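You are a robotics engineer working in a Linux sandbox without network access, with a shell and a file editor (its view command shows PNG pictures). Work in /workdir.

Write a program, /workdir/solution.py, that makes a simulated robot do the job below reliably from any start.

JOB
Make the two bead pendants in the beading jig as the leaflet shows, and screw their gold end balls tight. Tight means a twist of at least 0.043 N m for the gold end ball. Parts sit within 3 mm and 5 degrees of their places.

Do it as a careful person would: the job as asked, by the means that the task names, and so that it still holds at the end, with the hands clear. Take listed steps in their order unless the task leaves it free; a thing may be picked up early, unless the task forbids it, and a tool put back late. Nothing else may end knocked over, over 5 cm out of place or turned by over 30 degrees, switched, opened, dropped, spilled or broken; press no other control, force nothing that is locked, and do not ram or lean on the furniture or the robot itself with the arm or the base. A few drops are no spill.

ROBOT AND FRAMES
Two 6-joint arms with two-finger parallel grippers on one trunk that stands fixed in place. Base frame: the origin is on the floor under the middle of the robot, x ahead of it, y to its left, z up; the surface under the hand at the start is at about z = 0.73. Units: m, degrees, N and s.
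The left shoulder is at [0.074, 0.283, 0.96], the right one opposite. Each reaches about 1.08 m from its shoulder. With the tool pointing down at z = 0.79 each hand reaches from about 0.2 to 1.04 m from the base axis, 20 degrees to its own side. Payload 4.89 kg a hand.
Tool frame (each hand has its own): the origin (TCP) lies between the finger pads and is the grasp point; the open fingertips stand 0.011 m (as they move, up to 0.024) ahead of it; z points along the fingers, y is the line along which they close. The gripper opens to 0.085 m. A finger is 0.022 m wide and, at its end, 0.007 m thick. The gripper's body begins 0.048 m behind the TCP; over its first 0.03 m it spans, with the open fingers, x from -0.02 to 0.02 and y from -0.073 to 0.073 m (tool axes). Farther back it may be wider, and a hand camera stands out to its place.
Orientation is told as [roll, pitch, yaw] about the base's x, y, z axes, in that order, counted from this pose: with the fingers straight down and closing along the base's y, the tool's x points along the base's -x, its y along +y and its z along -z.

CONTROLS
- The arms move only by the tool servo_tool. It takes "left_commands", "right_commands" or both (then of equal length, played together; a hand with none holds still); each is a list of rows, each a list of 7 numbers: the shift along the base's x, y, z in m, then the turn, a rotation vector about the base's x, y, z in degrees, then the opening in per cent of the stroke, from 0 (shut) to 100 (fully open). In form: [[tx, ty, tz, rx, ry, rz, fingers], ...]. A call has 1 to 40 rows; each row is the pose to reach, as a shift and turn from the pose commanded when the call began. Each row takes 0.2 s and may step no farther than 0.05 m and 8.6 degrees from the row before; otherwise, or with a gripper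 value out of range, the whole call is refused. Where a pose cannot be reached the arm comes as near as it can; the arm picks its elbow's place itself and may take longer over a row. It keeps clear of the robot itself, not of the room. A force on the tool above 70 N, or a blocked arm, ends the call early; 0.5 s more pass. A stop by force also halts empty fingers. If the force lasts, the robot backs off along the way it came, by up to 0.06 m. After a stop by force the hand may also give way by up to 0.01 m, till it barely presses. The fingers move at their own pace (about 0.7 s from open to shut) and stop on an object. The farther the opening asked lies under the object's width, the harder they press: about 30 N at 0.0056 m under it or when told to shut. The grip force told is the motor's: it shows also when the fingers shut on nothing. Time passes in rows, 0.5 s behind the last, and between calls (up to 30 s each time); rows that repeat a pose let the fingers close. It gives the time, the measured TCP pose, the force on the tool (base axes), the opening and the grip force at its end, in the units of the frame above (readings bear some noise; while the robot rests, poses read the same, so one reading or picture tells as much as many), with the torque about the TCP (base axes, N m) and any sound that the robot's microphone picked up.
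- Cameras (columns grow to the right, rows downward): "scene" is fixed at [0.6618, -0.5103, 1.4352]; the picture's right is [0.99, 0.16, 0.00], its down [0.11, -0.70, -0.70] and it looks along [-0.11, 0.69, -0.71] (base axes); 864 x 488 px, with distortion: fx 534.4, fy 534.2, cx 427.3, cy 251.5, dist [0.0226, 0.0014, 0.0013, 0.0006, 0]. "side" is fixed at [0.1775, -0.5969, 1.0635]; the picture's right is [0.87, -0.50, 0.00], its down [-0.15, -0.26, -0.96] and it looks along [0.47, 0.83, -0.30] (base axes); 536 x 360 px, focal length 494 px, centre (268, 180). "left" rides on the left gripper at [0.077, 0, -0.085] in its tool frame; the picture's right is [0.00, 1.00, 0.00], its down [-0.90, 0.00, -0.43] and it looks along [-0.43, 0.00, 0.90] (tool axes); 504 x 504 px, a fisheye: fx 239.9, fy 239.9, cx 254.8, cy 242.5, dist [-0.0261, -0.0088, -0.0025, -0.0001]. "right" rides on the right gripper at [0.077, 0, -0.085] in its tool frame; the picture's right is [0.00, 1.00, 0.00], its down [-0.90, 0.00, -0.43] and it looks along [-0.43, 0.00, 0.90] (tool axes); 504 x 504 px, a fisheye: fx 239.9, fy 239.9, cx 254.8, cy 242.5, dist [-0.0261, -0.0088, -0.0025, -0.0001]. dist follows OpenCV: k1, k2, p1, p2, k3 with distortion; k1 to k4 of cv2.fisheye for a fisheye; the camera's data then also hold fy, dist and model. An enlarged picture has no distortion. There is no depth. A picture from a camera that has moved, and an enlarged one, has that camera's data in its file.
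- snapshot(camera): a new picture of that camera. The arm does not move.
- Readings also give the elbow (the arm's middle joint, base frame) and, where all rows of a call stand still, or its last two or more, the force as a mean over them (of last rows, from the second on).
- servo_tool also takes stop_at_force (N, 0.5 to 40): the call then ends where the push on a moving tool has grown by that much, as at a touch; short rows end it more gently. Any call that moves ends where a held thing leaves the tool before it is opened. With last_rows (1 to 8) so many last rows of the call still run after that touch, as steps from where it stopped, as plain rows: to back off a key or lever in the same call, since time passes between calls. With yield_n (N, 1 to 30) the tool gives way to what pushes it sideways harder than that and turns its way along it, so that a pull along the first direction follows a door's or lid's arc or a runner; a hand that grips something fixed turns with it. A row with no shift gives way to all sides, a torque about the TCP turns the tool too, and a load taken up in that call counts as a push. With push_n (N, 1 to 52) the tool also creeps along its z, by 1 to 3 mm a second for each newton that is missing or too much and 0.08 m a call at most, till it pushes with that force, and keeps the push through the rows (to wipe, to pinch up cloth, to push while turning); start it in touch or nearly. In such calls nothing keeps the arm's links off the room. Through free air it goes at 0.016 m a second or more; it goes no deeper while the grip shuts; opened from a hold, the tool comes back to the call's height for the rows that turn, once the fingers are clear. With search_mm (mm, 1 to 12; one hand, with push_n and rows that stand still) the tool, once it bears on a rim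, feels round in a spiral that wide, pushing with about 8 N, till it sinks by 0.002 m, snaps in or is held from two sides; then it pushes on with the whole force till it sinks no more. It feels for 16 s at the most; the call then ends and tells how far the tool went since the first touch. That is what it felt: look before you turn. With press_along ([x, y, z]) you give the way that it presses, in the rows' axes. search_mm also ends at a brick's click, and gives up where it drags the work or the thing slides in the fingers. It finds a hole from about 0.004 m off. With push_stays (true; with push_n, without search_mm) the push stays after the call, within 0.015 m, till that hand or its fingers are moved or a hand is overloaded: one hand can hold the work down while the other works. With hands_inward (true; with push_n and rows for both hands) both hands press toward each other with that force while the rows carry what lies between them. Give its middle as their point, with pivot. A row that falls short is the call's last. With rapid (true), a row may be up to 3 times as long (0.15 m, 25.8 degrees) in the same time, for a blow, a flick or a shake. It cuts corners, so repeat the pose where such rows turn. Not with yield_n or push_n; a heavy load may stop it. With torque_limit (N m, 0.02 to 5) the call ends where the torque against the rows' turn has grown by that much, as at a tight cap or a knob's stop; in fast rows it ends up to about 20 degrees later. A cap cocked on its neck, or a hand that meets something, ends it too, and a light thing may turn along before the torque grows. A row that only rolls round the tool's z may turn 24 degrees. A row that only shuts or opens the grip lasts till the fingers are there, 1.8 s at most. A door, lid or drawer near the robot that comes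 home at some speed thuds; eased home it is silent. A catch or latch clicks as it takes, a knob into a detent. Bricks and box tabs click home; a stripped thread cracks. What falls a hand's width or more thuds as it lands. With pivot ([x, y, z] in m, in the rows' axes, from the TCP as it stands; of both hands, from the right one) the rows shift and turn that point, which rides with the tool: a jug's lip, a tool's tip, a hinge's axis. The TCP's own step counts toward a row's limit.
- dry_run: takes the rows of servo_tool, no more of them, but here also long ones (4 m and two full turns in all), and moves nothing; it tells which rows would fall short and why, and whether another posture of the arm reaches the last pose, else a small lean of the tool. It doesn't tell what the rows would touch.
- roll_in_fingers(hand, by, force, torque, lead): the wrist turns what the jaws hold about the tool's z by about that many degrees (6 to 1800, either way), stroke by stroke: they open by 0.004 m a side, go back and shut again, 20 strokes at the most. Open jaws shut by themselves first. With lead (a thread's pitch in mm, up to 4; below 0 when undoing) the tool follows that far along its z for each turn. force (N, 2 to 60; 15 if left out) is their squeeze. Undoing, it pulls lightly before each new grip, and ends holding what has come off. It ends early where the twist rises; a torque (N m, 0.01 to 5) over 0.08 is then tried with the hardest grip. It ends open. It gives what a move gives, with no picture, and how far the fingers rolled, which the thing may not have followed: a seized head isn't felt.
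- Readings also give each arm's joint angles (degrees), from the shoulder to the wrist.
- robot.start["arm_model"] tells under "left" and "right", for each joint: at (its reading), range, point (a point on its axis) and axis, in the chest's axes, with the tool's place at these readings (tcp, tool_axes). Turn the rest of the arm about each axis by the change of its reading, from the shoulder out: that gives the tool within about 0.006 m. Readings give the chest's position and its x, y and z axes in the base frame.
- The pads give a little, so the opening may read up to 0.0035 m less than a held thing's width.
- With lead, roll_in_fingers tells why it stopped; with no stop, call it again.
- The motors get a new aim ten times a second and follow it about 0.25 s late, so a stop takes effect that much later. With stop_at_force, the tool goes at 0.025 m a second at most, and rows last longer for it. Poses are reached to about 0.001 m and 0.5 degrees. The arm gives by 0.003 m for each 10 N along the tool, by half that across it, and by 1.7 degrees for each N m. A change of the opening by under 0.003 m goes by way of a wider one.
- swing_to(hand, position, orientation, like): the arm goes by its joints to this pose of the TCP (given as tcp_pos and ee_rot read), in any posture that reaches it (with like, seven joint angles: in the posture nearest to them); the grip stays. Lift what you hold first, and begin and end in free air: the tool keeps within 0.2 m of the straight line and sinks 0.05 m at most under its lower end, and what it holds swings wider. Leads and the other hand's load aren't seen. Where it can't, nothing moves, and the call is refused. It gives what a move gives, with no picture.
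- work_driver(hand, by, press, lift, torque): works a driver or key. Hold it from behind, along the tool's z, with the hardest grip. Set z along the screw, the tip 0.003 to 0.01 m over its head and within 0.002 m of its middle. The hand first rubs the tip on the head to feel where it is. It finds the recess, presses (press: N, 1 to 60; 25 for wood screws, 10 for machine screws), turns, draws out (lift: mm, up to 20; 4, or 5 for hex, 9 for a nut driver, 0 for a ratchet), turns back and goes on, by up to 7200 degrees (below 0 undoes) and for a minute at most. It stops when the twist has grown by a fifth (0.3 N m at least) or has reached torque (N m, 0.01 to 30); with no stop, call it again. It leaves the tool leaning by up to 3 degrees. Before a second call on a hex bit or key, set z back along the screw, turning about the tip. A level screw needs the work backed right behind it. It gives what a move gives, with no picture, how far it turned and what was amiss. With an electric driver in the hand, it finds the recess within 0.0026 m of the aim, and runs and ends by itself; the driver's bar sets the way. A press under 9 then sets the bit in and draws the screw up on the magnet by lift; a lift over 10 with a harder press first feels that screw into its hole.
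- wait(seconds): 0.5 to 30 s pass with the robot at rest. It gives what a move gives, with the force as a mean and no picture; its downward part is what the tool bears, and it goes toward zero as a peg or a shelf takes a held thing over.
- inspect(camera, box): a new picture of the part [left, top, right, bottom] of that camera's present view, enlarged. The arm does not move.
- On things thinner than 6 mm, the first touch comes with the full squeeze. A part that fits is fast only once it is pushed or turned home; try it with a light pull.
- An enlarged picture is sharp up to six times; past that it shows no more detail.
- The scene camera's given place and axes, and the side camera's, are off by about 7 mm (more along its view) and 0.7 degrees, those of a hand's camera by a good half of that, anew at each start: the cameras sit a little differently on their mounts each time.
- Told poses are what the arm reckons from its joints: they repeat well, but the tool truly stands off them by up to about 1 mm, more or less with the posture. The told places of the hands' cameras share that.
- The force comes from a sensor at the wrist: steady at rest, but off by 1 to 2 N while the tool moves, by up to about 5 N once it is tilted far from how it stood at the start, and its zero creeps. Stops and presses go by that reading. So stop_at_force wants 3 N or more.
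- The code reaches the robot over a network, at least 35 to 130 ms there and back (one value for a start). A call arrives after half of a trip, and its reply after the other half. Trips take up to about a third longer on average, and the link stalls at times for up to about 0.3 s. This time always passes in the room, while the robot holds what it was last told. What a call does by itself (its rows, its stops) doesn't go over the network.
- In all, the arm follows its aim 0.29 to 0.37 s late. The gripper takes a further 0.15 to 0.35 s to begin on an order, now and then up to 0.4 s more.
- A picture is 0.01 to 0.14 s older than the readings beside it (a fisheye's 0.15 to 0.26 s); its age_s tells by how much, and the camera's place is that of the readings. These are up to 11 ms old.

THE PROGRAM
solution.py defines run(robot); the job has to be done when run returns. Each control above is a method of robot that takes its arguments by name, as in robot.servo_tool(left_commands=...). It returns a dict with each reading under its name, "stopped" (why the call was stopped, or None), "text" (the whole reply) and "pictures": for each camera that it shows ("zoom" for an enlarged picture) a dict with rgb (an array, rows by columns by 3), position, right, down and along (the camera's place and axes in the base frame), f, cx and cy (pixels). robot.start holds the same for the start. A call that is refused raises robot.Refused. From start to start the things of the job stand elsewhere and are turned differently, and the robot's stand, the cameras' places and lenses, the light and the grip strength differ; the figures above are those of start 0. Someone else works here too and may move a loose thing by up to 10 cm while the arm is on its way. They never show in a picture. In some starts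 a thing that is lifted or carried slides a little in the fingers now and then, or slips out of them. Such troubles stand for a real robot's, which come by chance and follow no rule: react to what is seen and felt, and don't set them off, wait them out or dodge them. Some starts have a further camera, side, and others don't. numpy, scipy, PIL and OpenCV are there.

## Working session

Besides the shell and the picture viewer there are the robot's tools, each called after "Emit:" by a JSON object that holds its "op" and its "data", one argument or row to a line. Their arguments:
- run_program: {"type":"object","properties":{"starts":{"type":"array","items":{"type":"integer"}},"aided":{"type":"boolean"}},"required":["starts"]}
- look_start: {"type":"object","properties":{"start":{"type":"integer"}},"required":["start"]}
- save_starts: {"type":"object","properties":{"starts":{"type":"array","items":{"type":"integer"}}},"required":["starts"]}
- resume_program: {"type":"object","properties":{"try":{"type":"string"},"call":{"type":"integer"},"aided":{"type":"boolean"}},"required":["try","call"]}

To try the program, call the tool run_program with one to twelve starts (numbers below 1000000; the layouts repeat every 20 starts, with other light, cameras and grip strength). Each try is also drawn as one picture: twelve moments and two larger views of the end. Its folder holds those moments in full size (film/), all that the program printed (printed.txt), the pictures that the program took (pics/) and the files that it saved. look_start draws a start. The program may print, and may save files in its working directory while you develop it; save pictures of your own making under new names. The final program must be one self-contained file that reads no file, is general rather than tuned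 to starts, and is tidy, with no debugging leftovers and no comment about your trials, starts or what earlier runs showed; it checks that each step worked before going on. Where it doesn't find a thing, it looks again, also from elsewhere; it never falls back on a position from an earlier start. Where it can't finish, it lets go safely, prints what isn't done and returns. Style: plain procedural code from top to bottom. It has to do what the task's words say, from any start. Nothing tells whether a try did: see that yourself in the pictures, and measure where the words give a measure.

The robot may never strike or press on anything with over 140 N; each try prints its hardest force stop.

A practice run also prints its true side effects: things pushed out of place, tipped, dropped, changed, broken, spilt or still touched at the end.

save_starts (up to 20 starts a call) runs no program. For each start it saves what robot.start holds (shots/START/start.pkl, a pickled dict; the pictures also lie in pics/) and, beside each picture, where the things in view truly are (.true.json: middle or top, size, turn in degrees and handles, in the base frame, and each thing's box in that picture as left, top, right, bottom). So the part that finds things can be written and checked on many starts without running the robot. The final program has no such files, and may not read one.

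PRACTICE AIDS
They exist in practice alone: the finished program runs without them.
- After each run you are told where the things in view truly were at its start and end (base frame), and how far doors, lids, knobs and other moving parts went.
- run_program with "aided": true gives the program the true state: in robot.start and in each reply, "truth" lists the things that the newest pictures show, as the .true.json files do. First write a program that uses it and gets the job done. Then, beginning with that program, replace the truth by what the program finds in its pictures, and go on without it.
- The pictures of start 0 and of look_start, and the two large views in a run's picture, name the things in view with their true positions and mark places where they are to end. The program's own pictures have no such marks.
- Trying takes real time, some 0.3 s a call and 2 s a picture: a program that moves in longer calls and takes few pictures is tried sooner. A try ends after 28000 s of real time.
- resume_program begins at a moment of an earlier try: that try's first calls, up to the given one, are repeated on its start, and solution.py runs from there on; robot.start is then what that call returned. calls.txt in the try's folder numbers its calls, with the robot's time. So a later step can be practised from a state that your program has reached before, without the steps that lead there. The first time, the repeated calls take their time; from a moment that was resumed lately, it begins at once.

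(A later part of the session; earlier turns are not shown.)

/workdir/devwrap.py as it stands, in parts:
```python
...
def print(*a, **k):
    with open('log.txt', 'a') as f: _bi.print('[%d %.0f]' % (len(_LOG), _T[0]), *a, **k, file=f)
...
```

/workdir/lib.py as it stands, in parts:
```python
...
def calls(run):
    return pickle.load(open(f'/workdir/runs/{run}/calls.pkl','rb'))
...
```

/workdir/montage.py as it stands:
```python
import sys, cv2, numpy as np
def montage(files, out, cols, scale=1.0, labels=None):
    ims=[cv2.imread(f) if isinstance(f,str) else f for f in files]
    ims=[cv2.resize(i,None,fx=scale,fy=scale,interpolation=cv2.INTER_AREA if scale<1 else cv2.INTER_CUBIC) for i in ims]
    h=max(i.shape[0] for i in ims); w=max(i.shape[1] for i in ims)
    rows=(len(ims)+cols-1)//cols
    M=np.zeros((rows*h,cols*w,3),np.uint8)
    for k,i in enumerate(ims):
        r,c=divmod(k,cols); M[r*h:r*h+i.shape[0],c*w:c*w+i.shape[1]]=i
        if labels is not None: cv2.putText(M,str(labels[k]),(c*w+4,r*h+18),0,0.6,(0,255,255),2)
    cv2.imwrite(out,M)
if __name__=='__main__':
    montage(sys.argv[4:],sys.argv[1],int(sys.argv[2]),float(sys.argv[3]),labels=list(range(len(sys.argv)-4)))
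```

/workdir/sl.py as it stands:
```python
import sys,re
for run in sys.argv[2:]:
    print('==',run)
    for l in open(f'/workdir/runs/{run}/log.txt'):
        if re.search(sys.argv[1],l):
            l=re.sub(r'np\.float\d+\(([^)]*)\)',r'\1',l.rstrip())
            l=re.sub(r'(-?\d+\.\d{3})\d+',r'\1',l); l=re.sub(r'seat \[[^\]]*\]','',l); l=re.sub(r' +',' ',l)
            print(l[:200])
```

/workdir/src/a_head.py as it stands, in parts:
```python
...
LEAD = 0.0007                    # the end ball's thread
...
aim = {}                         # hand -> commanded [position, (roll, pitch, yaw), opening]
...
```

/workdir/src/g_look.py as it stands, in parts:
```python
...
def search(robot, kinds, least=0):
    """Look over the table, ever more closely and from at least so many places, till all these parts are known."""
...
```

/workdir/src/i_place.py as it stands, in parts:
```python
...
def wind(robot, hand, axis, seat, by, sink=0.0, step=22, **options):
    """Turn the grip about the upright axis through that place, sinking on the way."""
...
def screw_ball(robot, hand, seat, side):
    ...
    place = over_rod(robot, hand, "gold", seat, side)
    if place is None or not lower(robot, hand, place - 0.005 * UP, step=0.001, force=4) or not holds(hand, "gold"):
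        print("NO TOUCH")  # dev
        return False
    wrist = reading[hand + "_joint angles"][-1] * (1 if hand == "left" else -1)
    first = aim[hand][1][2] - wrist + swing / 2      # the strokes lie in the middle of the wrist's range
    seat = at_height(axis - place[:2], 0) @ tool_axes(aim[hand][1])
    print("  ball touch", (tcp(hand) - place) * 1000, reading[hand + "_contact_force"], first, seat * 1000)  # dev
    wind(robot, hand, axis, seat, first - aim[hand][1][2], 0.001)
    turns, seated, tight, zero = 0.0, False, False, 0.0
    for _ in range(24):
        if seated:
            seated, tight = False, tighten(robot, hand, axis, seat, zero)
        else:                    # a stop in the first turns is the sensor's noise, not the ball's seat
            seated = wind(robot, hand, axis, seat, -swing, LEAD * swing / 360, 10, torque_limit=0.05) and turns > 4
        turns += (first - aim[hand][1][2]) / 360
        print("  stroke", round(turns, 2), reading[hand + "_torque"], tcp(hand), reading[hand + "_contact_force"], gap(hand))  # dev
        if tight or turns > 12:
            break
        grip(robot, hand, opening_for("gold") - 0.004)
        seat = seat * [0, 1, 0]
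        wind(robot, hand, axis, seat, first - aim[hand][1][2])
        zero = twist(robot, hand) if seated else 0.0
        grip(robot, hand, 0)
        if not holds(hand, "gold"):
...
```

```bash
cd /workdir && python3 sl.py 'RESET|tip |BLOCK|LOW LOOK F|NOT THERE|SLID|LOST|MISSED|EMPTY|out of reach|\* .*(touch|contact|arm)|Both|Stopped|ball touch' 022_start58 022_start74 022_start56 022_start59 | grep -v "stopped" | cut -c1-190; python3 sl.py 'stroke|more' 022_start58
```

```text
== 022_start58
[278 394] RESET gold [0.721 0.439 0.737 ] 0 0 0.970 (0, -4.138, 90.0) (0, -4.138, 90.0) [0.558 0.296 0.738] room 0.075 0.100 TRUE gold e [0.721, 0.438, 0.737] tilt 0 yaw -2.0
[281 405] tip False [ 0.026 -0.027 -0.044] [-0.2, -4.2, 89.8] 0.025
[285 417] tip False [-0.463 0.294 -0.044] [0.1, -3.9, 90.2] 0.013
[305 446] ball touch [ 0.318 0.129 -0.900] [-0.4, 0.5, 1.8] 142.580 [-0.198 -0.008 0.000]
[381 607] ball touch [ 0.254 0.329 -0.700] [0.2, 0.7, 1.3] 137.080 [-0.602 0.192 0.000]
[447 753] Both pendants are made and their end balls are tight.
== 022_start74
[140 187] RESET teal [0.778 0.426 0.737 ] 0 0 0.754 (0, -1.276, 90.0) (0, -1.276, 90.0) [0.558 0.256 0.738] room 0.097 0.044 TRUE teal b [0.778, 0.427, 0.737] tilt 0 yaw -170.0
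[143 198] tip False [0.342 0.193 0.159] [0.2, -1.0, 89.8] 0.026
[147 210] tip False [ 0.222 -0.258 -0.440] [0.0, -1.1, 89.8] 0.016
[311 434] ball touch [ 0.121 -0.461 -0.996] [-0.1, -0.4, 1.4] 142.316 [ 0.293 -0.197 -0.000]
[381 581] ball touch [ 0.386 -0.573 -1.103] [0.3, -0.9, 0.6] 137.016 [-0.256 -0.409 0.000]
[432 703] Both pendants are made and their end balls are tight.
== 022_start56
[291 387] ball touch [ 0.489 -0.381 -0.698] [0.5, 0.5, 0.8] 140.506 [-0.092 -0.004 -0.000]
[362 536] ball touch [ 0.381 -0.082 -0.800] [0.3, -0.5, 0.8] 134.406 [ 0.094 -0.004 0. ]
[417 661] Both pendants are made and their end balls are tight.
== 022_start59
[302 414] ball touch [ 0.454 -0.206 -0.700] [-0.3, 0.1, 1.3] 142.594 [ 0.056 0.002 -0. ]
[373 574] ball touch [ 0.574 0.293 -0.796] [0.3, 0.2, 1.1] 137.069 [ 0.504 -0.197 -0.000]
[429 713] Both pendants are made and their end balls are tight.
== 022_start58
[307 459] stroke 0.86 [0.03, 0.12, 0.02] [0.738 0.132 0.858] [0.8, -0.2, 1.2] 0.013
[311 473] stroke 1.72 [-0.09, 0.04, 0.02] [0.738 0.132 0.858] [0.4, 0.6, 1.1] 0.013
[315 487] stroke 2.58 [-0.02, 0.16, 0.01] [0.738 0.132 0.857] [1.2, 0.1, 0.4] 0.013
[319 501] stroke 3.44 [-0.03, 0.03, 0.02] [0.738 0.132 0.856] [0.2, 0.2, 0.9] 0.012
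[323 515] stroke 4.31 [0.04, 0.09, 0.01] [0.738 0.132 0.856] [0.7, -0.3, 0.7] 0.012
[327 530] stroke 5.17 [-0.08, 0.13, 0.02] [0.738 0.132 0.855] [0.9, 0.5, 0.4] 0.013
[331 544] stroke 6.03 [-0.04, 0.1, 0.04] [0.738 0.132 0.854] [0.7, 0.3, 0.8] 0.013
[343 560] more 0.058 [-0.1, 0.0, 140.0] [0.6, 0.3, -0.1]
[348 565] more 0.06 [-0.1, 0.0, 136.8] [0.4, 0.0, 0.4]
[353 571] more 0.075 [-0.1, 0.0, 133.9] [0.9, -0.4, -0.1]
[358 576] more 0.078 [-0.1, 0.0, 130.8] [0.8, 1.0, 0.3]
[363 581] more 0.082 [-0.1, 0.0, 127.8] [0.9, -0.4, 0.9]
[363 581] stroke 6.07 [0.06, 0.14, 0.09] [0.738 0.132 0.854] [0.9, -0.4, 0.9] 0.013
[383 620] stroke 0.86 [0.0, 0.21, 0.02] [0.738 0.060 0.858] [1.6, -0.1, 0.3] 0.012
[387 635] stroke 1.72 [0.06, 0.06, 0.02] [0.738 0.060 0.857] [0.4, -0.4, 0.5] 0.013
[391 650] stroke 2.58 [0.06, 0.04, 0.01] [0.738 0.060 0.857] [0.3, -0.4, 0.2] 0.013
[395 665] stroke 3.44 [-0.04, 0.14, 0.02] [0.738 0.060 0.856] [0.9, 0.3, 1.3] 0.013
[399 679] stroke 4.31 [-0.01, 0.0, 0.02] [0.738 0.060 0.856] [0.1, 0.0, 0.6] 0.013
[403 693] stroke 5.17 [0.01, 0.06, 0.02] [0.738 0.060 0.855] [0.4, -0.1, 0.5] 0.013
[407 707] stroke 6.03 [-0.12, -0.03, 0.05] [0.738 0.061 0.855] [-0.2, 0.9, 0.4] 0.012
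[419 724] more 0.06 [0.2, -0.2, 134.5] [1.0, 0.0, -0.3]
[424 729] more 0.063 [0.2, -0.2, 131.5] [0.7, 0.2, 0.3]
[429 734] more 0.078 [0.2, -0.2, 128.6] [0.9, 0.9, 0.1]
[434 740] more 0.075 [0.2, -0.2, 125.6] [0.7, -0.9, -0.1]
[439 745] more 0.07 [0.2, -0.2, 122.6] [0.6, -0.2, 0.6]
[444 751] more 0.158 [0.2, -0.2, 119.8] [1.9, -0.2, 1.1]
[444 751] stroke 6.08 [0.03, 0.27, 0.16] [0.738 0.060 0.855 ] [1.9, -0.2, 1.1] 0.012
```

```bash
cd /workdir && python3 - <<'E'
from lib import *
L=calls('022_start58')
for i in list(range(298,312))+list(range(328,368)):
    c=L[i]; r=c['reply']
    T=[t for t in r.get('truth') or [] if 'gold' in t['name'] or 'bar' in t['name']]
    print(i,c['name'],r.get('left_ee_rot'),r.get('left_torque'),r.get('left_contact_force'),r.get('left_finger_gap'),r.get('left_grasp_force'),(r.get('stopped') or '')[:40],[(t['name'][:4],t['centre'],t['yaw']) for t in T if t['centre'][2]>0.78])
print(L[330]['reply']['text'])
E
```

```text
298 servo_tool [0.0, -0.1, 0.0] [0.09, 0.03, 0.01] [0.3, -0.6, 1.1] 0.0136 33.7  [('pend', [0.738, 0.133, 0.79], -90.0), ('teal', [0.738, 0.133, 0.812], 157.0), ('pend', [0.738, 0.061, 0.79], -90.0), ('blue', [0.738, 0.06, 0.82], -5.0)]
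299 inspect None None None None None  [('pend', [0.738, 0.133, 0.79], -90.0), ('teal', [0.738, 0.133, 0.812], 157.0), ('pend', [0.738, 0.061, 0.79], -90.0), ('blue', [0.738, 0.06, 0.82], -5.0)]
300 servo_tool [0.0, -0.1, 0.0] [0.03, -0.1, -0.01] [-0.8, -0.1, -0.1] 0.0136 34.0  [('pend', [0.738, 0.133, 0.79], -90.0), ('teal', [0.738, 0.133, 0.812], 157.0), ('pend', [0.738, 0.061, 0.79], -90.0), ('blue', [0.738, 0.06, 0.82], -5.0)]
301 servo_tool [-0.1, -0.1, 0.0] [0.06, 0.07, 0.02] [0.5, -0.5, 0.3] 0.0136 33.4  [('pend', [0.738, 0.133, 0.79], -90.0), ('teal', [0.738, 0.133, 0.812], 157.0), ('pend', [0.738, 0.061, 0.79], -90.0), ('blue', [0.738, 0.06, 0.82], -5.0), ('gold', [0.738, 0.133, 0.852], -2.0)]
302 inspect None None None None None  [('pend', [0.738, 0.133, 0.79], -90.0), ('teal', [0.738, 0.133, 0.812], 157.0), ('pend', [0.738, 0.061, 0.79], -90.0), ('blue', [0.738, 0.06, 0.82], -5.0), ('gold', [0.738, 0.133, 0.852], -2.0)]
303 servo_tool [0.0, -0.1, 0.0] [-0.1, 0.08, 0.02] [0.6, 0.8, 0.3] 0.0136 33.7  [('pend', [0.738, 0.133, 0.79], -90.0), ('teal', [0.738, 0.133, 0.812], 157.0), ('pend', [0.738, 0.061, 0.79], -90.0), ('blue', [0.738, 0.06, 0.82], -5.0), ('gold', [0.738, 0.133, 0.846], -2.0)]
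304 servo_tool [-0.1, -0.1, 0.0] [-0.08, -0.06, 0.01] [-0.4, 0.5, 1.8] 0.0136 33.7 stopped in row 9 (left hand): the force  [('pend', [0.738, 0.133, 0.79], -90.0), ('teal', [0.738, 0.133, 0.812], 157.0), ('pend', [0.738, 0.061, 0.79], -90.0), ('blue', [0.738, 0.06, 0.82], -5.0), ('gold', [0.738, 0.133, 0.841], -2.0)]
305 servo_tool [0.1, -0.1, 142.3] [-0.08, 0.06, -0.14] [0.3, 0.5, 0.7] 0.0136 33.8  [('pend', [0.738, 0.133, 0.79], -82.0), ('teal', [0.738, 0.133, 0.812], 166.0), ('pend', [0.738, 0.061, 0.79], -90.0), ('blue', [0.738, 0.06, 0.82], -5.0), ('gold', [0.738, 0.133, 0.841], 10.0)]
306 servo_tool [0.0, -0.2, -167.6] [0.03, 0.12, 0.02] [0.8, -0.2, 1.2] 0.0136 33.9  [('pend', [0.738, 0.133, 0.79], -94.0), ('teal', [0.738, 0.133, 0.812], 153.0), ('pend', [0.738, 0.061, 0.79], -90.0), ('blue', [0.738, 0.06, 0.82], -5.0), ('gold', [0.738, 0.133, 0.841], 60.0)]
307 servo_tool [0.0, -0.2, -167.6] [-0.02, 0.12, 0.01] [0.8, 0.2, 1.0] 0.0218 0.0  [('pend', [0.738, 0.133, 0.79], -94.0), ('teal', [0.738, 0.133, 0.812], 154.0), ('pend', [0.738, 0.061, 0.79], -90.0), ('blue', [0.738, 0.06, 0.82], -5.0), ('gold', [0.738, 0.133, 0.841], 60.0)]
308 servo_tool [0.1, 0.0, 142.5] [-0.1, -0.08, 0.02] [-0.6, 0.8, 0.5] 0.0218 0.0  [('pend', [0.738, 0.133, 0.79], -94.0), ('teal', [0.738, 0.133, 0.812], 154.0), ('pend', [0.738, 0.061, 0.79], -90.0), ('blue', [0.738, 0.06, 0.82], -5.0), ('gold', [0.738, 0.133, 0.841], 60.0)]
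309 servo_tool [0.1, 0.0, 142.5] [0.0, -0.11, 0.01] [-0.8, 0.1, 1.0] 0.0136 34.1  [('pend', [0.738, 0.133, 0.79], -94.0), ('teal', [0.738, 0.133, 0.812], 154.0), ('pend', [0.738, 0.061, 0.79], -90.0), ('blue', [0.738, 0.06, 0.82], -5.0), ('gold', [0.738, 0.133, 0.841], 60.0)]
310 servo_tool [0.1, -0.1, -167.3] [-0.09, 0.04, 0.02] [0.4, 0.6, 1.1] 0.0136 33.5  [('pend', [0.738, 0.133, 0.79], -94.0), ('teal', [0.738, 0.133, 0.812], 153.0), ('pend', [0.738, 0.061, 0.79], -90.0), ('blue', [0.738, 0.06, 0.82], -5.0), ('gold', [0.738, 0.133, 0.84], 111.0)]
311 servo_tool [0.1, -0.1, -167.3] [-0.09, 0.0, 0.01] [0.0, 0.7, 1.1] 0.0211 0.0  [('pend', [0.738, 0.133, 0.79], -94.0), ('teal', [0.738, 0.133, 0.812], 154.0), ('pend', [0.738, 0.061, 0.79], -90.0), ('blue', [0.738, 0.06, 0.82], -5.0), ('gold', [0.738, 0.133, 0.84], 111.0)]
328 servo_tool [0.1, 0.0, 142.5] [0.03, 0.07, 0.01] [0.5, -0.1, 1.0] 0.0211 0.0  [('pend', [0.738, 0.133, 0.79], -94.0), ('teal', [0.738, 0.133, 0.812], 154.0), ('pend', [0.738, 0.061, 0.79], -90.0), ('blue', [0.738, 0.06, 0.82], -5.0), ('gold', [0.738, 0.133, 0.838], -47.0)]
329 servo_tool [0.1, 0.0, 142.6] [0.02, 0.0, 0.01] [0.0, -0.1, 1.0] 0.0133 34.2  [('pend', [0.738, 0.133, 0.79], -94.0), ('teal', [0.738, 0.133, 0.812], 154.0), ('pend', [0.738, 0.061, 0.79], -90.0), ('blue', [0.738, 0.06, 0.82], -5.0), ('gold', [0.738, 0.133, 0.838], -47.0)]
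330 servo_tool [0.1, 0.0, -166.4] [-0.04, 0.1, 0.04] [0.7, 0.3, 0.8] 0.0133 34.0 stopped in row 32 (left hand): the torqu [('pend', [0.738, 0.133, 0.79], -96.0), ('teal', [0.738, 0.133, 0.812], 152.0), ('pend', [0.738, 0.061, 0.79], -90.0), ('blue', [0.738, 0.06, 0.82], -5.0), ('gold', [0.738, 0.133, 0.837], 4.0)]
331 servo_tool [0.1, 0.0, -166.3] [0.01, 0.11, 0.01] [0.7, 0.0, 0.7] 0.0211 0.1  [('pend', [0.738, 0.133, 0.79], -94.0), ('teal', [0.738, 0.133, 0.812], 153.0), ('pend', [0.738, 0.061, 0.79], -90.0), ('blue', [0.738, 0.06, 0.82], -5.0), ('gold', [0.738, 0.133, 0.837], 5.0)]
332 servo_tool [-0.1, 0.0, 142.6] [-0.15, 0.08, 0.01] [0.5, 1.2, 1.1] 0.0211 0.1  [('pend', [0.738, 0.133, 0.79], -94.0), ('teal', [0.738, 0.133, 0.812], 153.0), ('pend', [0.738, 0.061, 0.79], -90.0), ('blue', [0.738, 0.06, 0.82], -5.0), ('gold', [0.738, 0.133, 0.837], 5.0)]
333 wait [-0.1, 0.0, 142.5] [-0.14, 0.07, 0.01] [0.5, 1.1, 1.4] 0.0211 0.2  [('pend', [0.738, 0.133, 0.79], -94.0), ('teal', [0.738, 0.133, 0.812], 153.0), ('pend', [0.738, 0.061, 0.79], -90.0), ('blue', [0.738, 0.06, 0.82], -5.0), ('gold', [0.738, 0.133, 0.837], 5.0)]
334 wait [-0.1, 0.0, 142.5] [-0.18, 0.11, 0.01] [0.7, 1.3, 1.2] 0.0211 0.0  [('pend', [0.738, 0.133, 0.79], -94.0), ('teal', [0.738, 0.133, 0.812], 153.0), ('pend', [0.738, 0.061, 0.79], -90.0), ('blue', [0.738, 0.06, 0.82], -5.0), ('gold', [0.738, 0.133, 0.837], 5.0)]
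335 wait [-0.1, 0.0, 142.5] [-0.12, 0.13, 0.01] [0.9, 0.9, 1.2] 0.0211 0.1  [('pend', [0.738, 0.133, 0.79], -94.0), ('teal', [0.738, 0.133, 0.812], 153.0), ('pend', [0.738, 0.061, 0.79], -90.0), ('blue', [0.738, 0.06, 0.82], -5.0), ('gold', [0.738, 0.133, 0.837], 5.0)]
336 wait [-0.1, 0.0, 142.5] [-0.2, 0.09, 0.01] [0.6, 1.5, 0.8] 0.0211 0.2  [('pend', [0.738, 0.133, 0.79], -94.0), ('teal', [0.738, 0.133, 0.812], 153.0), ('pend', [0.738, 0.061, 0.79], -90.0), ('blue', [0.738, 0.06, 0.82], -5.0), ('gold', [0.738, 0.133, 0.837], 5.0)]
337 servo_tool [-0.1, 0.0, 142.5] [-0.19, 0.05, 0.01] [0.4, 1.3, 1.3] 0.0136 33.9  [('pend', [0.738, 0.133, 0.79], -94.0), ('teal', [0.738, 0.133, 0.812], 154.0), ('pend', [0.738, 0.061, 0.79], -90.0), ('blue', [0.738, 0.06, 0.82], -5.0), ('gold', [0.738, 0.133, 0.837], 5.0)]
338 servo_tool [-0.1, 0.0, 140.0] [-0.06, 0.13, 0.07] [0.8, 0.5, 0.8] 0.0136 34.2  [('pend', [0.738, 0.133, 0.79], -96.0), ('teal', [0.738, 0.133, 0.812], 151.0), ('pend', [0.738, 0.061, 0.79], -90.0), ('blue', [0.738, 0.06, 0.82], -5.0), ('gold', [0.738, 0.133, 0.837], 3.0)]
339 wait [-0.1, 0.0, 140.0] [-0.03, 0.15, 0.07] [0.9, 0.2, 0.1] 0.0136 33.6  [('pend', [0.738, 0.133, 0.79], -96.0), ('teal', [0.738, 0.133, 0.812], 151.0), ('pend', [0.738, 0.061, 0.79], -90.0), ('blue', [0.738, 0.06, 0.82], -5.0), ('gold', [0.738, 0.133, 0.837], 3.0)]
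340 wait [-0.1, 0.0, 140.0] [-0.06, 0.13, 0.07] [0.8, 0.5, 0.4] 0.0136 34.0  [('pend', [0.738, 0.133, 0.79], -96.0), ('teal', [0.738, 0.133, 0.812], 151.0), ('pend', [0.738, 0.061, 0.79], -90.0), ('blue', [0.738, 0.06, 0.82], -5.0), ('gold', [0.738, 0.133, 0.837], 3.0)]
341 wait [-0.1, 0.0, 140.0] [-0.05, 0.1, 0.06] [0.6, 0.4, 0.0] 0.0136 33.6  [('pend', [0.738, 0.133, 0.79], -96.0), ('teal', [0.738, 0.133, 0.812], 151.0), ('pend', [0.738, 0.061, 0.79], -90.0), ('blue', [0.738, 0.06, 0.82], -5.0), ('gold', [0.738, 0.133, 0.837], 3.0)]
342 wait [-0.1, 0.0, 140.0] [-0.03, 0.1, 0.07] [0.6, 0.3, -0.1] 0.0136 34.2  [('pend', [0.738, 0.133, 0.79], -96.0), ('teal', [0.738, 0.133, 0.812], 151.0), ('pend', [0.738, 0.061, 0.79], -90.0), ('blue', [0.738, 0.06, 0.82], -5.0), ('gold', [0.738, 0.133, 0.837], 3.0)]
343 servo_tool [-0.1, 0.0, 136.8] [-0.02, 0.04, 0.08] [0.2, 0.1, 0.3] 0.0136 33.7  [('pend', [0.738, 0.133, 0.79], -96.0), ('teal', [0.738, 0.133, 0.812], 151.0), ('pend', [0.738, 0.061, 0.79], -90.0), ('blue', [0.738, 0.06, 0.82], -5.0), ('gold', [0.738, 0.133, 0.837], 0.0)]
344 wait [-0.1, 0.0, 136.8] [-0.04, 0.06, 0.07] [0.4, 0.3, 0.6] 0.0136 33.6  [('pend', [0.738, 0.133, 0.79], -96.0), ('teal', [0.738, 0.133, 0.812], 151.0), ('pend', [0.738, 0.061, 0.79], -90.0), ('blue', [0.738, 0.06, 0.82], -5.0), ('gold', [0.738, 0.133, 0.837], 0.0)]
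345 wait [-0.1, 0.0, 136.8] [-0.01, 0.05, 0.07] [0.3, 0.1, 0.7] 0.0136 33.6  [('pend', [0.738, 0.133, 0.79], -96.0), ('teal', [0.738, 0.133, 0.812], 151.0), ('pend', [0.738, 0.061, 0.79], -90.0), ('blue', [0.738, 0.06, 0.82], -5.0), ('gold', [0.738, 0.133, 0.837], 0.0)]
346 wait [-0.1, 0.0, 136.8] [-0.02, 0.04, 0.07] [0.3, 0.2, 0.6] 0.0136 34.5  [('pend', [0.738, 0.133, 0.79], -96.0), ('teal', [0.738, 0.133, 0.812], 151.0), ('pend', [0.738, 0.061, 0.79], -90.0), ('blue', [0.738, 0.06, 0.82], -5.0), ('gold', [0.738, 0.133, 0.837], 0.0)]
347 wait [-0.1, 0.0, 136.8] [0.01, 0.07, 0.07] [0.4, 0.0, 0.4] 0.0136 33.9  [('pend', [0.738, 0.133, 0.79], -96.0), ('teal', [0.738, 0.133, 0.812], 151.0), ('pend', [0.738, 0.061, 0.79], -90.0), ('blue', [0.738, 0.06, 0.82], -5.0), ('gold', [0.738, 0.133, 0.837], 0.0)]
348 servo_tool [-0.1, 0.0, 134.0] [-0.08, 0.06, 0.09] [0.4, 0.5, 0.0] 0.0136 34.0  [('pend', [0.738, 0.133, 0.79], -97.0), ('teal', [0.738, 0.133, 0.812], 151.0), ('pend', [0.738, 0.061, 0.79], -90.0), ('blue', [0.738, 0.06, 0.82], -5.0), ('gold', [0.738, 0.133, 0.837], -3.0)]
349 wait [-0.1, 0.0, 133.9] [-0.03, 0.01, 0.08] [0.1, 0.2, 0.1] 0.0136 34.0  [('pend', [0.738, 0.133, 0.79], -97.0), ('teal', [0.738, 0.133, 0.812], 151.0), ('pend', [0.738, 0.061, 0.79], -90.0), ('blue', [0.738, 0.06, 0.82], -5.0), ('gold', [0.738, 0.133, 0.837], -3.0)]
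350 wait [-0.1, 0.0, 133.9] [-0.03, 0.05, 0.09] [0.3, 0.2, 0.0] 0.0136 33.7  [('pend', [0.738, 0.133, 0.79], -97.0), ('teal', [0.738, 0.133, 0.812], 151.0), ('pend', [0.738, 0.061, 0.79], -90.0), ('blue', [0.738, 0.06, 0.82], -5.0), ('gold', [0.738, 0.133, 0.837], -3.0)]
351 wait [-0.1, 0.0, 133.9] [-0.04, 0.08, 0.09] [0.5, 0.3, 0.1] 0.0136 34.3  [('pend', [0.738, 0.133, 0.79], -97.0), ('teal', [0.738, 0.133, 0.812], 151.0), ('pend', [0.738, 0.061, 0.79], -90.0), ('blue', [0.738, 0.06, 0.82], -5.0), ('gold', [0.738, 0.133, 0.837], -3.0)]
352 wait [-0.1, 0.0, 133.9] [0.06, 0.13, 0.08] [0.9, -0.4, -0.1] 0.0136 34.0  [('pend', [0.738, 0.133, 0.79], -97.0), ('teal', [0.738, 0.133, 0.812], 151.0), ('pend', [0.738, 0.061, 0.79], -90.0), ('blue', [0.738, 0.06, 0.82], -5.0), ('gold', [0.738, 0.133, 0.837], -3.0)]
353 servo_tool [-0.1, 0.0, 130.9] [-0.11, 0.09, 0.09] [0.5, 0.8, -0.3] 0.0136 34.3  [('pend', [0.738, 0.133, 0.79], -97.0), ('teal', [0.738, 0.133, 0.812], 151.0), ('pend', [0.738, 0.061, 0.79], -90.0), ('blue', [0.738, 0.06, 0.82], -5.0), ('gold', [0.738, 0.133, 0.837], -6.0)]
354 wait [-0.1, 0.0, 130.8] [-0.18, 0.07, 0.09] [0.4, 1.3, -0.2] 0.0136 33.7  [('pend', [0.738, 0.133, 0.79], -97.0), ('teal', [0.738, 0.133, 0.812], 151.0), ('pend', [0.738, 0.061, 0.79], -90.0), ('blue', [0.738, 0.06, 0.82], -5.0), ('gold', [0.738, 0.133, 0.837], -6.0)]
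355 wait [-0.1, 0.0, 130.8] [-0.13, 0.1, 0.09] [0.6, 0.9, 0.3] 0.0136 33.7  [('pend', [0.738, 0.133, 0.79], -97.0), ('teal', [0.738, 0.133, 0.812], 151.0), ('pend', [0.738, 0.061, 0.79], -90.0), ('blue', [0.738, 0.06, 0.82], -5.0), ('gold', [0.738, 0.133, 0.837], -6.0)]
356 wait [-0.1, 0.0, 130.8] [-0.11, 0.13, 0.09] [0.9, 0.8, -0.4] 0.0136 34.0  [('pend', [0.738, 0.133, 0.79], -97.0), ('teal', [0.738, 0.133, 0.812], 151.0), ('pend', [0.738, 0.061, 0.79], -90.0), ('blue', [0.738, 0.06, 0.82], -5.0), ('gold', [0.738, 0.133, 0.837], -6.0)]
357 wait [-0.1, 0.0, 130.8] [-0.14, 0.12, 0.08] [0.8, 1.0, 0.3] 0.0136 34.0  [('pend', [0.738, 0.133, 0.79], -97.0), ('teal', [0.738, 0.133, 0.812], 151.0), ('pend', [0.738, 0.061, 0.79], -90.0), ('blue', [0.738, 0.06, 0.82], -5.0), ('gold', [0.738, 0.133, 0.837], -6.0)]
358 servo_tool [-0.1, 0.0, 127.8] [-0.04, 0.14, 0.09] [0.9, 0.3, 0.6] 0.0136 34.0  [('pend', [0.738, 0.133, 0.79], -97.0), ('teal', [0.738, 0.133, 0.812], 150.0), ('pend', [0.738, 0.061, 0.79], -90.0), ('blue', [0.738, 0.06, 0.82], -5.0), ('gold', [0.738, 0.133, 0.837], -9.0)]
359 wait [-0.1, 0.0, 127.9] [-0.03, 0.16, 0.1] [1.0, 0.2, 0.6] 0.0136 34.0  [('pend', [0.738, 0.133, 0.79], -97.0), ('teal', [0.738, 0.133, 0.812], 151.0), ('pend', [0.738, 0.061, 0.79], -90.0), ('blue', [0.738, 0.06, 0.82], -5.0), ('gold', [0.738, 0.133, 0.837], -9.0)]
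360 wait [-0.1, 0.0, 127.8] [-0.02, 0.11, 0.09] [0.6, 0.2, 0.6] 0.0136 33.4  [('pend', [0.738, 0.133, 0.79], -97.0), ('teal', [0.738, 0.133, 0.812], 151.0), ('pend', [0.738, 0.061, 0.79], -90.0), ('blue', [0.738, 0.06, 0.82], -5.0), ('gold', [0.738, 0.133, 0.837], -9.0)]
361 wait [-0.1, 0.0, 127.9] [0.03, 0.15, 0.09] [0.9, -0.2, 0.5] 0.0136 34.4  [('pend', [0.738, 0.133, 0.79], -97.0), ('teal', [0.738, 0.133, 0.812], 151.0), ('pend', [0.738, 0.061, 0.79], -90.0), ('blue', [0.738, 0.06, 0.82], -5.0), ('gold', [0.738, 0.133, 0.837], -9.0)]
362 wait [-0.1, 0.0, 127.8] [0.06, 0.14, 0.09] [0.9, -0.4, 0.9] 0.0136 33.8  [('pend', [0.738, 0.133, 0.79], -97.0), ('teal', [0.738, 0.133, 0.812], 151.0), ('pend', [0.738, 0.061, 0.79], -90.0), ('blue', [0.738, 0.06, 0.82], -5.0), ('gold', [0.738, 0.133, 0.837], -9.0)]
363 servo_tool [-0.1, 0.0, 127.8] [0.0, 0.21, 0.01] [1.4, 0.1, 1.0] 0.0255 0.1  [('pend', [0.738, 0.133, 0.79], -94.0), ('teal', [0.738, 0.133, 0.812], 153.0), ('pend', [0.738, 0.061, 0.79], -90.0), ('blue', [0.738, 0.06, 0.82], -5.0), ('gold', [0.738, 0.133, 0.837], -6.0)]
364 servo_tool [-0.1, 0.0, 127.8] [-0.1, 0.14, -0.01] [1.0, 0.8, 0.4] 0.0255 0.0  [('pend', [0.738, 0.133, 0.79], -94.0), ('teal', [0.738, 0.133, 0.812], 153.0), ('pend', [0.738, 0.061, 0.79], -90.0), ('blue', [0.738, 0.06, 0.82], -5.0), ('gold', [0.738, 0.133, 0.837], -6.0)]
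365 inspect None None None None None  [('pend', [0.738, 0.133, 0.79], -94.0), ('teal', [0.738, 0.133, 0.812], 153.0), ('pend', [0.738, 0.061, 0.79], -90.0), ('blue', [0.738, 0.06, 0.82], -5.0), ('gold', [0.738, 0.133, 0.837], -6.0)]
366 servo_tool [0.1, 0.0, -0.1] [0.05, 0.09, 0.0] [0.5, -0.2, 0.8] 0.0255 0.1  [('pend', [0.738, 0.133, 0.79], -94.0), ('teal', [0.738, 0.133, 0.812], 153.0), ('pend', [0.738, 0.061, 0.79], -90.0), ('blue', [0.738, 0.06, 0.82], -5.0), ('gold', [0.738, 0.133, 0.837], -6.0)]
367 inspect None None None None None  [('pend', [0.738, 0.133, 0.79], -94.0), ('teal', [0.738, 0.133, 0.812], 153.0), ('pend', [0.738, 0.061, 0.79], -90.0), ('blue', [0.738, 0.06, 0.82], -5.0), ('gold', [0.738, 0.133, 0.837], -6.0)]
time_s: 543.5
left_tcp_pos: [0.7383, 0.1328, 0.8547]
left_ee_rot: [0.1, 0.0, -166.4]
left_contact_force: [0.7, 0.3, 0.8]
left_torque: [-0.04, 0.1, 0.04]
left_finger_gap: 0.0133
left_grasp_force: 34.0
left_joint angles: [12.4, 40.9, 0.0, 77.2, 118.1, 89.9, -153.9]
left_elbow: [0.33, 0.3531, 1.281]
right_tcp_pos: [0.3999, -0.4496, 0.9998]
right_ee_rot: [0.0, 0.1, 0.2]
right_contact_force: [-0.2, -0.2, 0.4]
right_torque: [0.04, -0.03, -0.02]
right_finger_gap: 0.0847
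right_grasp_force: 0.0
right_joint angles: [-28.1, -22.4, 0.0, 128.8, 106.4, 90.0, -28.3]
right_elbow: [-0.079, -0.338, 1.353]
left joints allow a turn about the tool's z of: [20.0, -330.0]
chest position: [-0.0001, 0.0001, 0.9598]
chest axes: [[1.0, 0.0, 0.0], [0.0, 1.0, 0.0], [0.0, 0.0, 1.0]]
stopped in row 32 (left hand): the torque grew by the amount asked; the commanded pose is now the measured one
```

```bash
cd /workdir && python3 - <<'E'
from lib import *
import re
for run in sorted(glob.glob('runs/0[12][24-6]_*/calls.pkl')):
    run=run.split('/')[1]
    if run[:3]=='012': continue
    L=calls(run); out=[]
    for l in open(f'runs/{run}/log.txt'):
        if 'ball touch' in l:
            i=int(l[1:].split()[0]); c=L[i]; h='left' if 'left_commands' in c['kw'] else 'right'
            g=lambda k:[(t['yaw'],t['centre'][2]) for t in L[k]['reply'].get('truth') or [] if 'gold' in t['name'] and abs(t['centre'][2]-0.843)<0.005]
            out.append((h[0],c['reply'][h+'_torque'][2],c['reply'][h+'_contact_force'][2],L[i-1]['reply'][h+'_contact_force'][2],g(i-1),g(i)))
    print(run,out)
E
```

```text
014_start20 []
014_start21 [('l', 0.01, 1.0, 0.7, [(-88.0, 0.841)], [(-81.0, 0.841)]), ('l', -0.1, 0.9, 0.8, [(-83.0, 0.841)], [(-72.0, 0.841)])]
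014_start22 []
014_start23 []
014_start24 [('l', 0.0, 0.1, 0.8, [(-131.0, 0.841)], [(-124.0, 0.841)]), ('l', -0.17, 0.4, 0.8, [(113.0, 0.841)], [(125.0, 0.841)])]
014_start25 [('l', -0.16, 0.3, 0.4, [(-102.0, 0.841)], [(-88.0, 0.841)]), ('l', -0.25, 0.7, 0.7, [(-157.0, 0.841)], [(-142.0, 0.841)])]
015_start22 []
016_start26 [('l', -0.03, 0.0, 0.6, [(-136.0, 0.841)], [(-128.0, 0.841)]), ('l', -0.27, -0.1, 0.8, [(-112.0, 0.841)], [(-99.0, 0.841)])]
016_start27 [('l', -0.06, 0.1, 0.9, [(-5.0, 0.841)], [(4.0, 0.841)]), ('l', -0.15, 0.4, 1.4, [(-68.0, 0.841)], [(-57.0, 0.841)])]
016_start28 [('l', -0.04, 0.2, 0.6, [(-40.0, 0.841)], [(-31.0, 0.841)]), ('l', -0.21, 0.2, 1.4, [(-121.0, 0.841)], [(-109.0, 0.841)])]
016_start29 [('l', -0.19, 0.1, 0.5, [(76.0, 0.841)], [(89.0, 0.841)]), ('l', -0.01, -0.4, 0.5, [(-99.0, 0.841)], [(-91.0, 0.841)])]
016_start30 [('l', -0.03, 0.1, 1.1, [(-2.0, 0.841)], [(5.0, 0.841)]), ('l', -0.09, 0.6, 1.1, [(123.0, 0.841)], [(133.0, 0.841)])]
016_start31 [('l', -0.13, -0.2, 0.3, [(-53.0, 0.841)], [(-42.0, 0.841)]), ('l', -0.19, -0.1, 0.4, [(-159.0, 0.841)], [(-147.0, 0.841)])]
016_start32 [('l', -0.09, 0.0, 0.5, [(-35.0, 0.841)], [(-25.0, 0.841)]), ('l', -0.19, 0.2, 0.7, [(-63.0, 0.841)], [(-50.0, 0.841)])]
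016_start33 [('l', -0.27, 0.6, 0.3, [(-15.0, 0.841)], [(-1.0, 0.841)]), ('l', -0.16, 0.9, 1.6, [(143.0, 0.841)], [(155.0, 0.841)])]
016_start34 [('l', -0.17, 1.1, 0.7, [(-56.0, 0.841)], [(-44.0, 0.841)]), ('l', -0.07, 0.0, 1.2, [(37.0, 0.841)], [(45.0, 0.841)])]
016_start35 [('l', -0.08, -0.1, 0.7, [(157.0, 0.841)], [(167.0, 0.841)]), ('l', -0.02, 0.1, 0.6, [(-52.0, 0.841)], [(-43.0, 0.841)])]
016_start36 [('l', -0.09, 0.0, 0.5, [(146.0, 0.841)], [(156.0, 0.841)]), ('l', -0.03, -0.6, 0.9, [(-98.0, 0.841)], [(-91.0, 0.841)])]
016_start37 [('l', -0.23, 0.1, -0.4, [(31.0, 0.841)], [(43.0, 0.841)]), ('l', -0.19, -0.5, 0.0, [(-54.0, 0.841)], [(-42.0, 0.841)])]
022_start56 [('l', -0.21, 0.3, 0.8, [(147.0, 0.841)], [(159.0, 0.841)]), ('l', -0.15, -0.3, 0.8, [(-98.0, 0.841)], [(-87.0, 0.841)])]
022_start58 [('l', -0.14, 0.7, 1.8, [(-2.0, 0.841)], [(10.0, 0.841)]), ('l', -0.02, 0.0, 1.3, [(155.0, 0.841)], [(163.0, 0.841)])]
022_start59 [('l', -0.01, 0.5, 1.3, [(75.0, 0.841)], [(83.0, 0.841)]), ('l', -0.02, 0.9, 1.1, [(-18.0, 0.841)], [(-9.0, 0.841)])]
022_start74 [('l', -0.06, 0.4, 1.4, [(35.0, 0.841)], [(45.0, 0.841)]), ('l', -0.1, 0.0, 0.6, [(-57.0, 0.841)], [(-46.0, 0.841)])]
```

```bash
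cd /workdir && python3 - <<'E'
def sub(f,a,b,n=1):
    s=open('src/'+f).read(); assert s.count(a)==1,(f,a,s.count(a)); open('src/'+f,'w').write(s.replace(a,b))
sub('i_place.py','''    wind(robot, hand, axis, seat, first - aim[hand][1][2], 0.001)
''','')
sub('i_place.py','''        if seated:
            seated, tight''','''        began = aim[hand][1][2]
        if seated:
            seated, tight''')
sub('i_place.py','''            seated = wind(robot, hand, axis, seat, -swing, LEAD * swing / 360, 10, torque_limit=0.05) and turns > 4
        turns += (first - aim[hand][1][2]) / 360
''','''            by = first - swing - began
            seated = wind(robot, hand, axis, seat, by, -LEAD * by / 360, 10, torque_limit=0.05) and turns > 4
        turns += (began - aim[hand][1][2]) / 360
''')
E
python3 - <<'E'
from lib import *
import re
for run in sorted(glob.glob('runs/0[12][24-6]_*/log.txt')):
    if '012_' in run: continue
    prev=None; out=[]
    for l in open(run):
        if 'STEP' in l or 'low look' in l: prev=None
        m=re.search(r'in hand (\w+) .*TRUE .*\[([^\]]*)\] tilt (\S+) yaw',l)
        if m:
            v=np.array(m.group(2).split(),float); t=float(m.group(3))
            if prev is not None and (np.linalg.norm(v-prev[0])>0.8 or abs(t-prev[1])>2): out.append((l.split(']')[0][1:],m.group(1),np.round(v-prev[0],1).tolist(),t))
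            prev=(v,t)
    print(run[5:16],out)
E
```

```text
014_start20 [('122 150', 'teal', [-0.9, 0.3, -0.2], 0.0), ('140 175', 'orange', [0.5, 0.8, 0.2], 0.0)]
014_start21 [('200 174', 'black', [0.3, 0.2, 1.3], 1.0), ('218 201', 'teal', [1.0, -0.6, -0.6], 1.0), ('272 277', 'red', [-0.1, 0.8, 0.0], 1.0), ('290 301', 'teal', [0.1, -0.8, -0.1], 0.0), ('352 386', 'gold', [1.0, -0.6, -1.5], 1.0), ('362 408', 'gold', [-0.7, -0.6, -0.5], 1.0), ('377 442', 'gold', [0.7, 0.0, -0.5], 1.0), ('385 455', 'gold', [0.0, 0.7, 0.6], 2.0), ('406 483', 'gold', [-0.2, 0.5, -0.6], 1.0), ('414 502', 'gold', [2.0, -0.7, -0.7], 1.0), ('419 514', 'gold', [0.9, 0.9, 0.3], 1.0), ('424 525', 'gold', [-0.9, -0.9, -0.4], 1.0), ('429 537', 'gold', [-0.4, 1.2, 0.4], 1.0), ('434 549', 'gold', [1.0, -1.2, 0.4], 1.0), ('439 561', 'gold', [0.5, 0.7, -0.9], 1.0), ('447 575', 'gold', [-1.2, -0.5, 0.9], 2.0)]
014_start22 [('72 73', 'bar', [0.4, 0.2, 20.1], 0.0), ('81 87', 'bar', [-1.0, 0.3, -20.1], 0.0), ('140 176', 'teal', [-0.7, -0.1, 0.5], 0.0), ('176 229', 'cream', [0.6, 0.6, 0.3], 0.0)]
014_start23 [('265 286', 'red', [0.4, 0.9, -0.1], 1.0)]
014_start24 [('88 94', 'silver', [0.1, 0.8, -0.3], 0.0), ('106 122', 'black', [-0.1, -0.8, 0.1], 0.0), ('160 203', 'cream', [0.8, 0.1, 0.2], 0.0), ('178 228', 'red', [0.1, 0.0, 0.8], 1.0), ('196 254', 'teal', [-0.8, 0.3, 0.0], 1.0), ('250 328', 'gold', [0.7, 0.4, -1.0], 0.0), ('258 347', 'gold', [-0.3, -0.7, -1.1], 1.0), ('263 358', 'gold', [-0.9, 1.3, 0.5], 1.0), ('278 394', 'gold', [0.4, 0.4, 0.7], 1.0), ('283 406', 'gold', [-0.4, -0.7, -0.9], 1.0), ('291 420', 'gold', [0.9, 0.6, 0.4], 2.0), ('312 450', 'gold', [0.5, 0.6, -0.4], 0.0), ('320 468', 'gold', [-0.4, 0.0, -0.9], 0.0), ('330 490', 'gold', [0.0, -0.1, -0.8], 0.0), ('340 512', 'gold', [0.3, -0.1, 0.8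], 0.0), ('345 524', 'gold', [-0.4, 0.1, -0.8], 0.0)]
014_start25 [('102 109', 'bar', [0.6, 0.2, -0.8], 0.0), ('122 130', 'bar', [-0.3, -0.8, -0.2], 0.0), ('156 181', 'black', [0.7, 0.5, 0.8], 0.0), ('174 210', 'teal', [0.1, -0.7, -1.0], 1.0), ('192 237', 'orange', [1.1, -0.2, -0.1], 2.0), ('210 263', 'cream', [-0.1, 0.8, 0.1], 1.0), ('228 290', 'red', [-0.6, -0.2, -0.5], 0.0), ('300 393', 'gold', [0.2, 0.7, -0.7], 0.0), ('308 411', 'gold', [2.0, -1.5, -0.7], 0.0), ('318 435', 'gold', [0.0, -0.1, -1.0], 0.0), ('341 485', 'gold', [-0.2, -0.9, 0.6], 0.0), ('370 532', 'gold', [1.7, -1.2, -1.4], 1.0), ('380 556', 'gold', [0.2, 0.1, -1.0], 1.0), ('395 592', 'gold', [-0.2, 0.2, -0.8], 1.0), ('403 608', 'gold', [1.0, 0.1, 0.5], 2.0)]
015_start22 []
016_start26 [('72 90', 'bar', [-0.9, 0.5, 0.2], 0.0), ('89 114', 'bar', [-0.5, 0.3, 0.8], 0.0), ('167 228', 'orange', [0.2, -0.3, -0.9], 2.0), ('207 286', 'red', [0.8, -1.0, 0.3], 0.0), ('228 314', 'teal', [-0.6, 0.9, -0.2], 1.0), ('269 370', 'silver', [-0.7, 0.9, 0.0], 0.0), ('289 396', 'gold', [0.0, -1.0, -0.5], 0.0)]
016_start27 [('70 81', 'bar', [0.7, 0.5, -0.1], 0.0), ('87 105', 'bar', [0.6, 0.6, 0.3], 0.0), ('108 131', 'silver', [0.3, -0.7, -0.5], 0.0), ('169 214', 'orange', [0.9, 0.6, -2.6], 0.0), ('202 251', 'cream', [0.3, -0.1, -2.6], 1.0), ('206 255', 'cream', [0.3, 0.1, -0.8], 1.0), ('210 260', 'cream', [-0.2, -0.2, -0.9], 1.0), ('248 313', 'red', [0.1, -0.5, -1.1], 0.0), ('268 338', 'teal', [0.5, 0.2, -0.8], 0.0), ('331 423', 'gold', [0.7, 0.6, -0.3], 1.0)]
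016_start28 [('71 80', 'bar', [1.2, -0.4, 0.1], 0.0), ('91 107', 'bar', [-0.1, -0.3, 0.9], 0.0), ('109 129', 'silver', [0.6, -0.7, -0.1], 0.0), ('129 157', 'black', [-0.8, -0.6, 0.5], 0.0), ('213 263', 'red', [1.0, -0.1, 0.0], 0.0), ('255 314', 'blue', [0.4, 0.0, 0.7], 0.0)]
016_start29 [('69 83', 'bar', [0.1, 0.8, 0.0], 0.0), ('89 111', 'bar', [-0.6, -0.9, -0.1], 0.0), ('129 164', 'black', [-0.7, 0.1, 1.0], 1.0), ('169 221', 'orange', [0.7, 0.6, -0.4], 1.0), ('209 274', 'red', [0.0, -0.1, 0.9], 0.0), ('282 363', 'silver', [0.2, -0.7, -0.4], 0.0), ('302 388', 'gold', [-0.4, -0.6, -0.4], 0.0)]
016_start30 [('73 84', 'bar', [0.2, -0.8, 0.3], 0.0), ('108 129', 'silver', [0.2, 0.1, 0.8], 0.0), ('209 262', 'red', [-0.4, -0.9, 0.0], 0.0), ('270 336', 'silver', [-0.2, 0.4, -2.0], 0.0), ('365 512', 'gold', [0.7, 0.9, 0.2], 0.0)]
016_start31 [('187 231', 'cream', [0.8, 1.0, -0.3], 0.0), ('208 256', 'red', [0.6, 0.3, 0.8], 1.0)]
016_start32 [('130 118', 'bar', [0.7, -0.1, -0.6], 0.0), ('144 140', 'bar', [0.8, 0.0, -0.1], 0.0), ('225 237', 'teal', [-0.7, -0.7, -0.5], 0.0)]
016_start33 [('70 87', 'bar', [-0.1, -0.7, -0.7], 0.0), ('73 91', 'bar', [0.1, 0.1, 1.0], 0.0), ('108 140', 'silver', [0.7, 0.6, -0.5], 0.0), ('150 198', 'teal', [-0.9, 0.7, -0.4], 0.0), ('170 226', 'orange', [0.0, 0.3, -0.9], 1.0), ('210 283', 'red', [0.1, -0.3, 0.9], 1.0)]
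016_start34 [('120 107', 'bar', [-0.1, 0.7, 0.4], 0.0), ('159 162', 'silver', [1.1, 0.3, -0.2], 0.0), ('203 224', 'teal', [-0.6, 0.6, 0.1], 0.0), ('223 250', 'orange', [0.2, -0.7, -0.7], 2.0), ('243 276', 'cream', [-0.1, 0.7, -0.7], 2.0), ('263 303', 'red', [0.4, 0.0, 0.9], 1.0), ('283 328', 'teal', [0.2, 0.8, -0.2], 0.0), ('325 383', 'silver', [1.2, 0.0, -0.3], 1.0)]
016_start35 [('150 195', 'teal', [0.8, 0.5, 0.2], 0.0), ('190 250', 'cream', [0.5, 0.6, -0.3], 2.0), ('210 278', 'red', [0.8, -0.1, 0.6], 1.0), ('292 383', 'gold', [0.5, 0.7, -0.2], 0.0)]
016_start36 [('90 113', 'bar', [-0.5, -0.7, 0.1], 1.0), ('209 279', 'red', [0.6, 0.8, 0.6], 1.0), ('317 432', 'gold', [0.5, -0.7, -0.7], 0.0), ('382 580', 'gold', [-0.8, -0.6, -0.4], 0.0)]
016_start37 [('69 84', 'bar', [0.8, 0.6, -0.4], 0.0), ('72 87', 'bar', [-0.8, -0.9, 0.5], 0.0), ('86 106', 'bar', [0.5, 1.1, 0.1], 0.0), ('89 109', 'bar', [0.5, -1.3, -0.8], 0.0), ('108 133', 'silver', [-1.1, 0.2, 0.0], 0.0), ('208 266', 'red', [-0.6, 0.3, 0.8], 1.0), ('289 366', 'gold', [0.7, 0.4, -0.1], 0.0), ('370 536', 'gold', [-0.2, -0.9, -0.6], 1.0)]
022_start56 [('88 108', 'bar', [-1.0, 0.4, -0.5], 0.0), ('149 199', 'teal', [-0.6, -0.7, -0.3], 0.0), ('169 227', 'orange', [0.5, 0.8, 0.0], 1.0), ('189 254', 'cream', [1.0, -0.6, -0.2], 1.0), ('209 280', 'red', [-0.1, 0.6, 0.8], 0.0), ('249 332', 'blue', [0.4, 0.9, 0.2], 0.0), ('360 533', 'gold', [-1.0, 0.8, 0.3], 0.0)]
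022_start58 [('69 89', 'bar', [-0.7, 0.6, -0.1], 0.0), ('86 113', 'bar', [-0.8, 0.0, 0.5], 0.0), ('89 117', 'bar', [0.9, 0.1, -0.5], 0.0), ('127 171', 'black', [-0.4, -0.2, 1.0], 0.0), ('147 202', 'teal', [-1.0, 0.5, 0.1], 0.0), ('167 231', 'orange', [-0.9, -0.1, -0.1], 0.0), ('187 260', 'cream', [0.8, 0.7, -0.6], 1.0), ('207 289', 'red', [0.3, 0.9, -0.9], 0.0), ('227 317', 'teal', [0.8, 0.3, 0.0], 0.0), ('379 604', 'gold', [0.0, -0.7, -0.4], 0.0)]
022_start59 [('151 208', 'teal', [-0.5, 0.9, 0.2], 0.0), ('215 292', 'red', [0.3, 0.0, 0.8], 0.0)]
022_start74 [('86 106', 'bar', [-0.1, -1.3, -0.1], 0.0), ('108 139', 'silver', [0.5, -0.6, 0.3], 0.0), ('165 233', 'teal', [-0.1, -0.7, -0.4], 0.0), ('266 367', 'blue', [0.5, -0.6, 0.3], 1.0), ('288 398', 'silver', [0.6, -0.4, 0.5], 0.0)]
```

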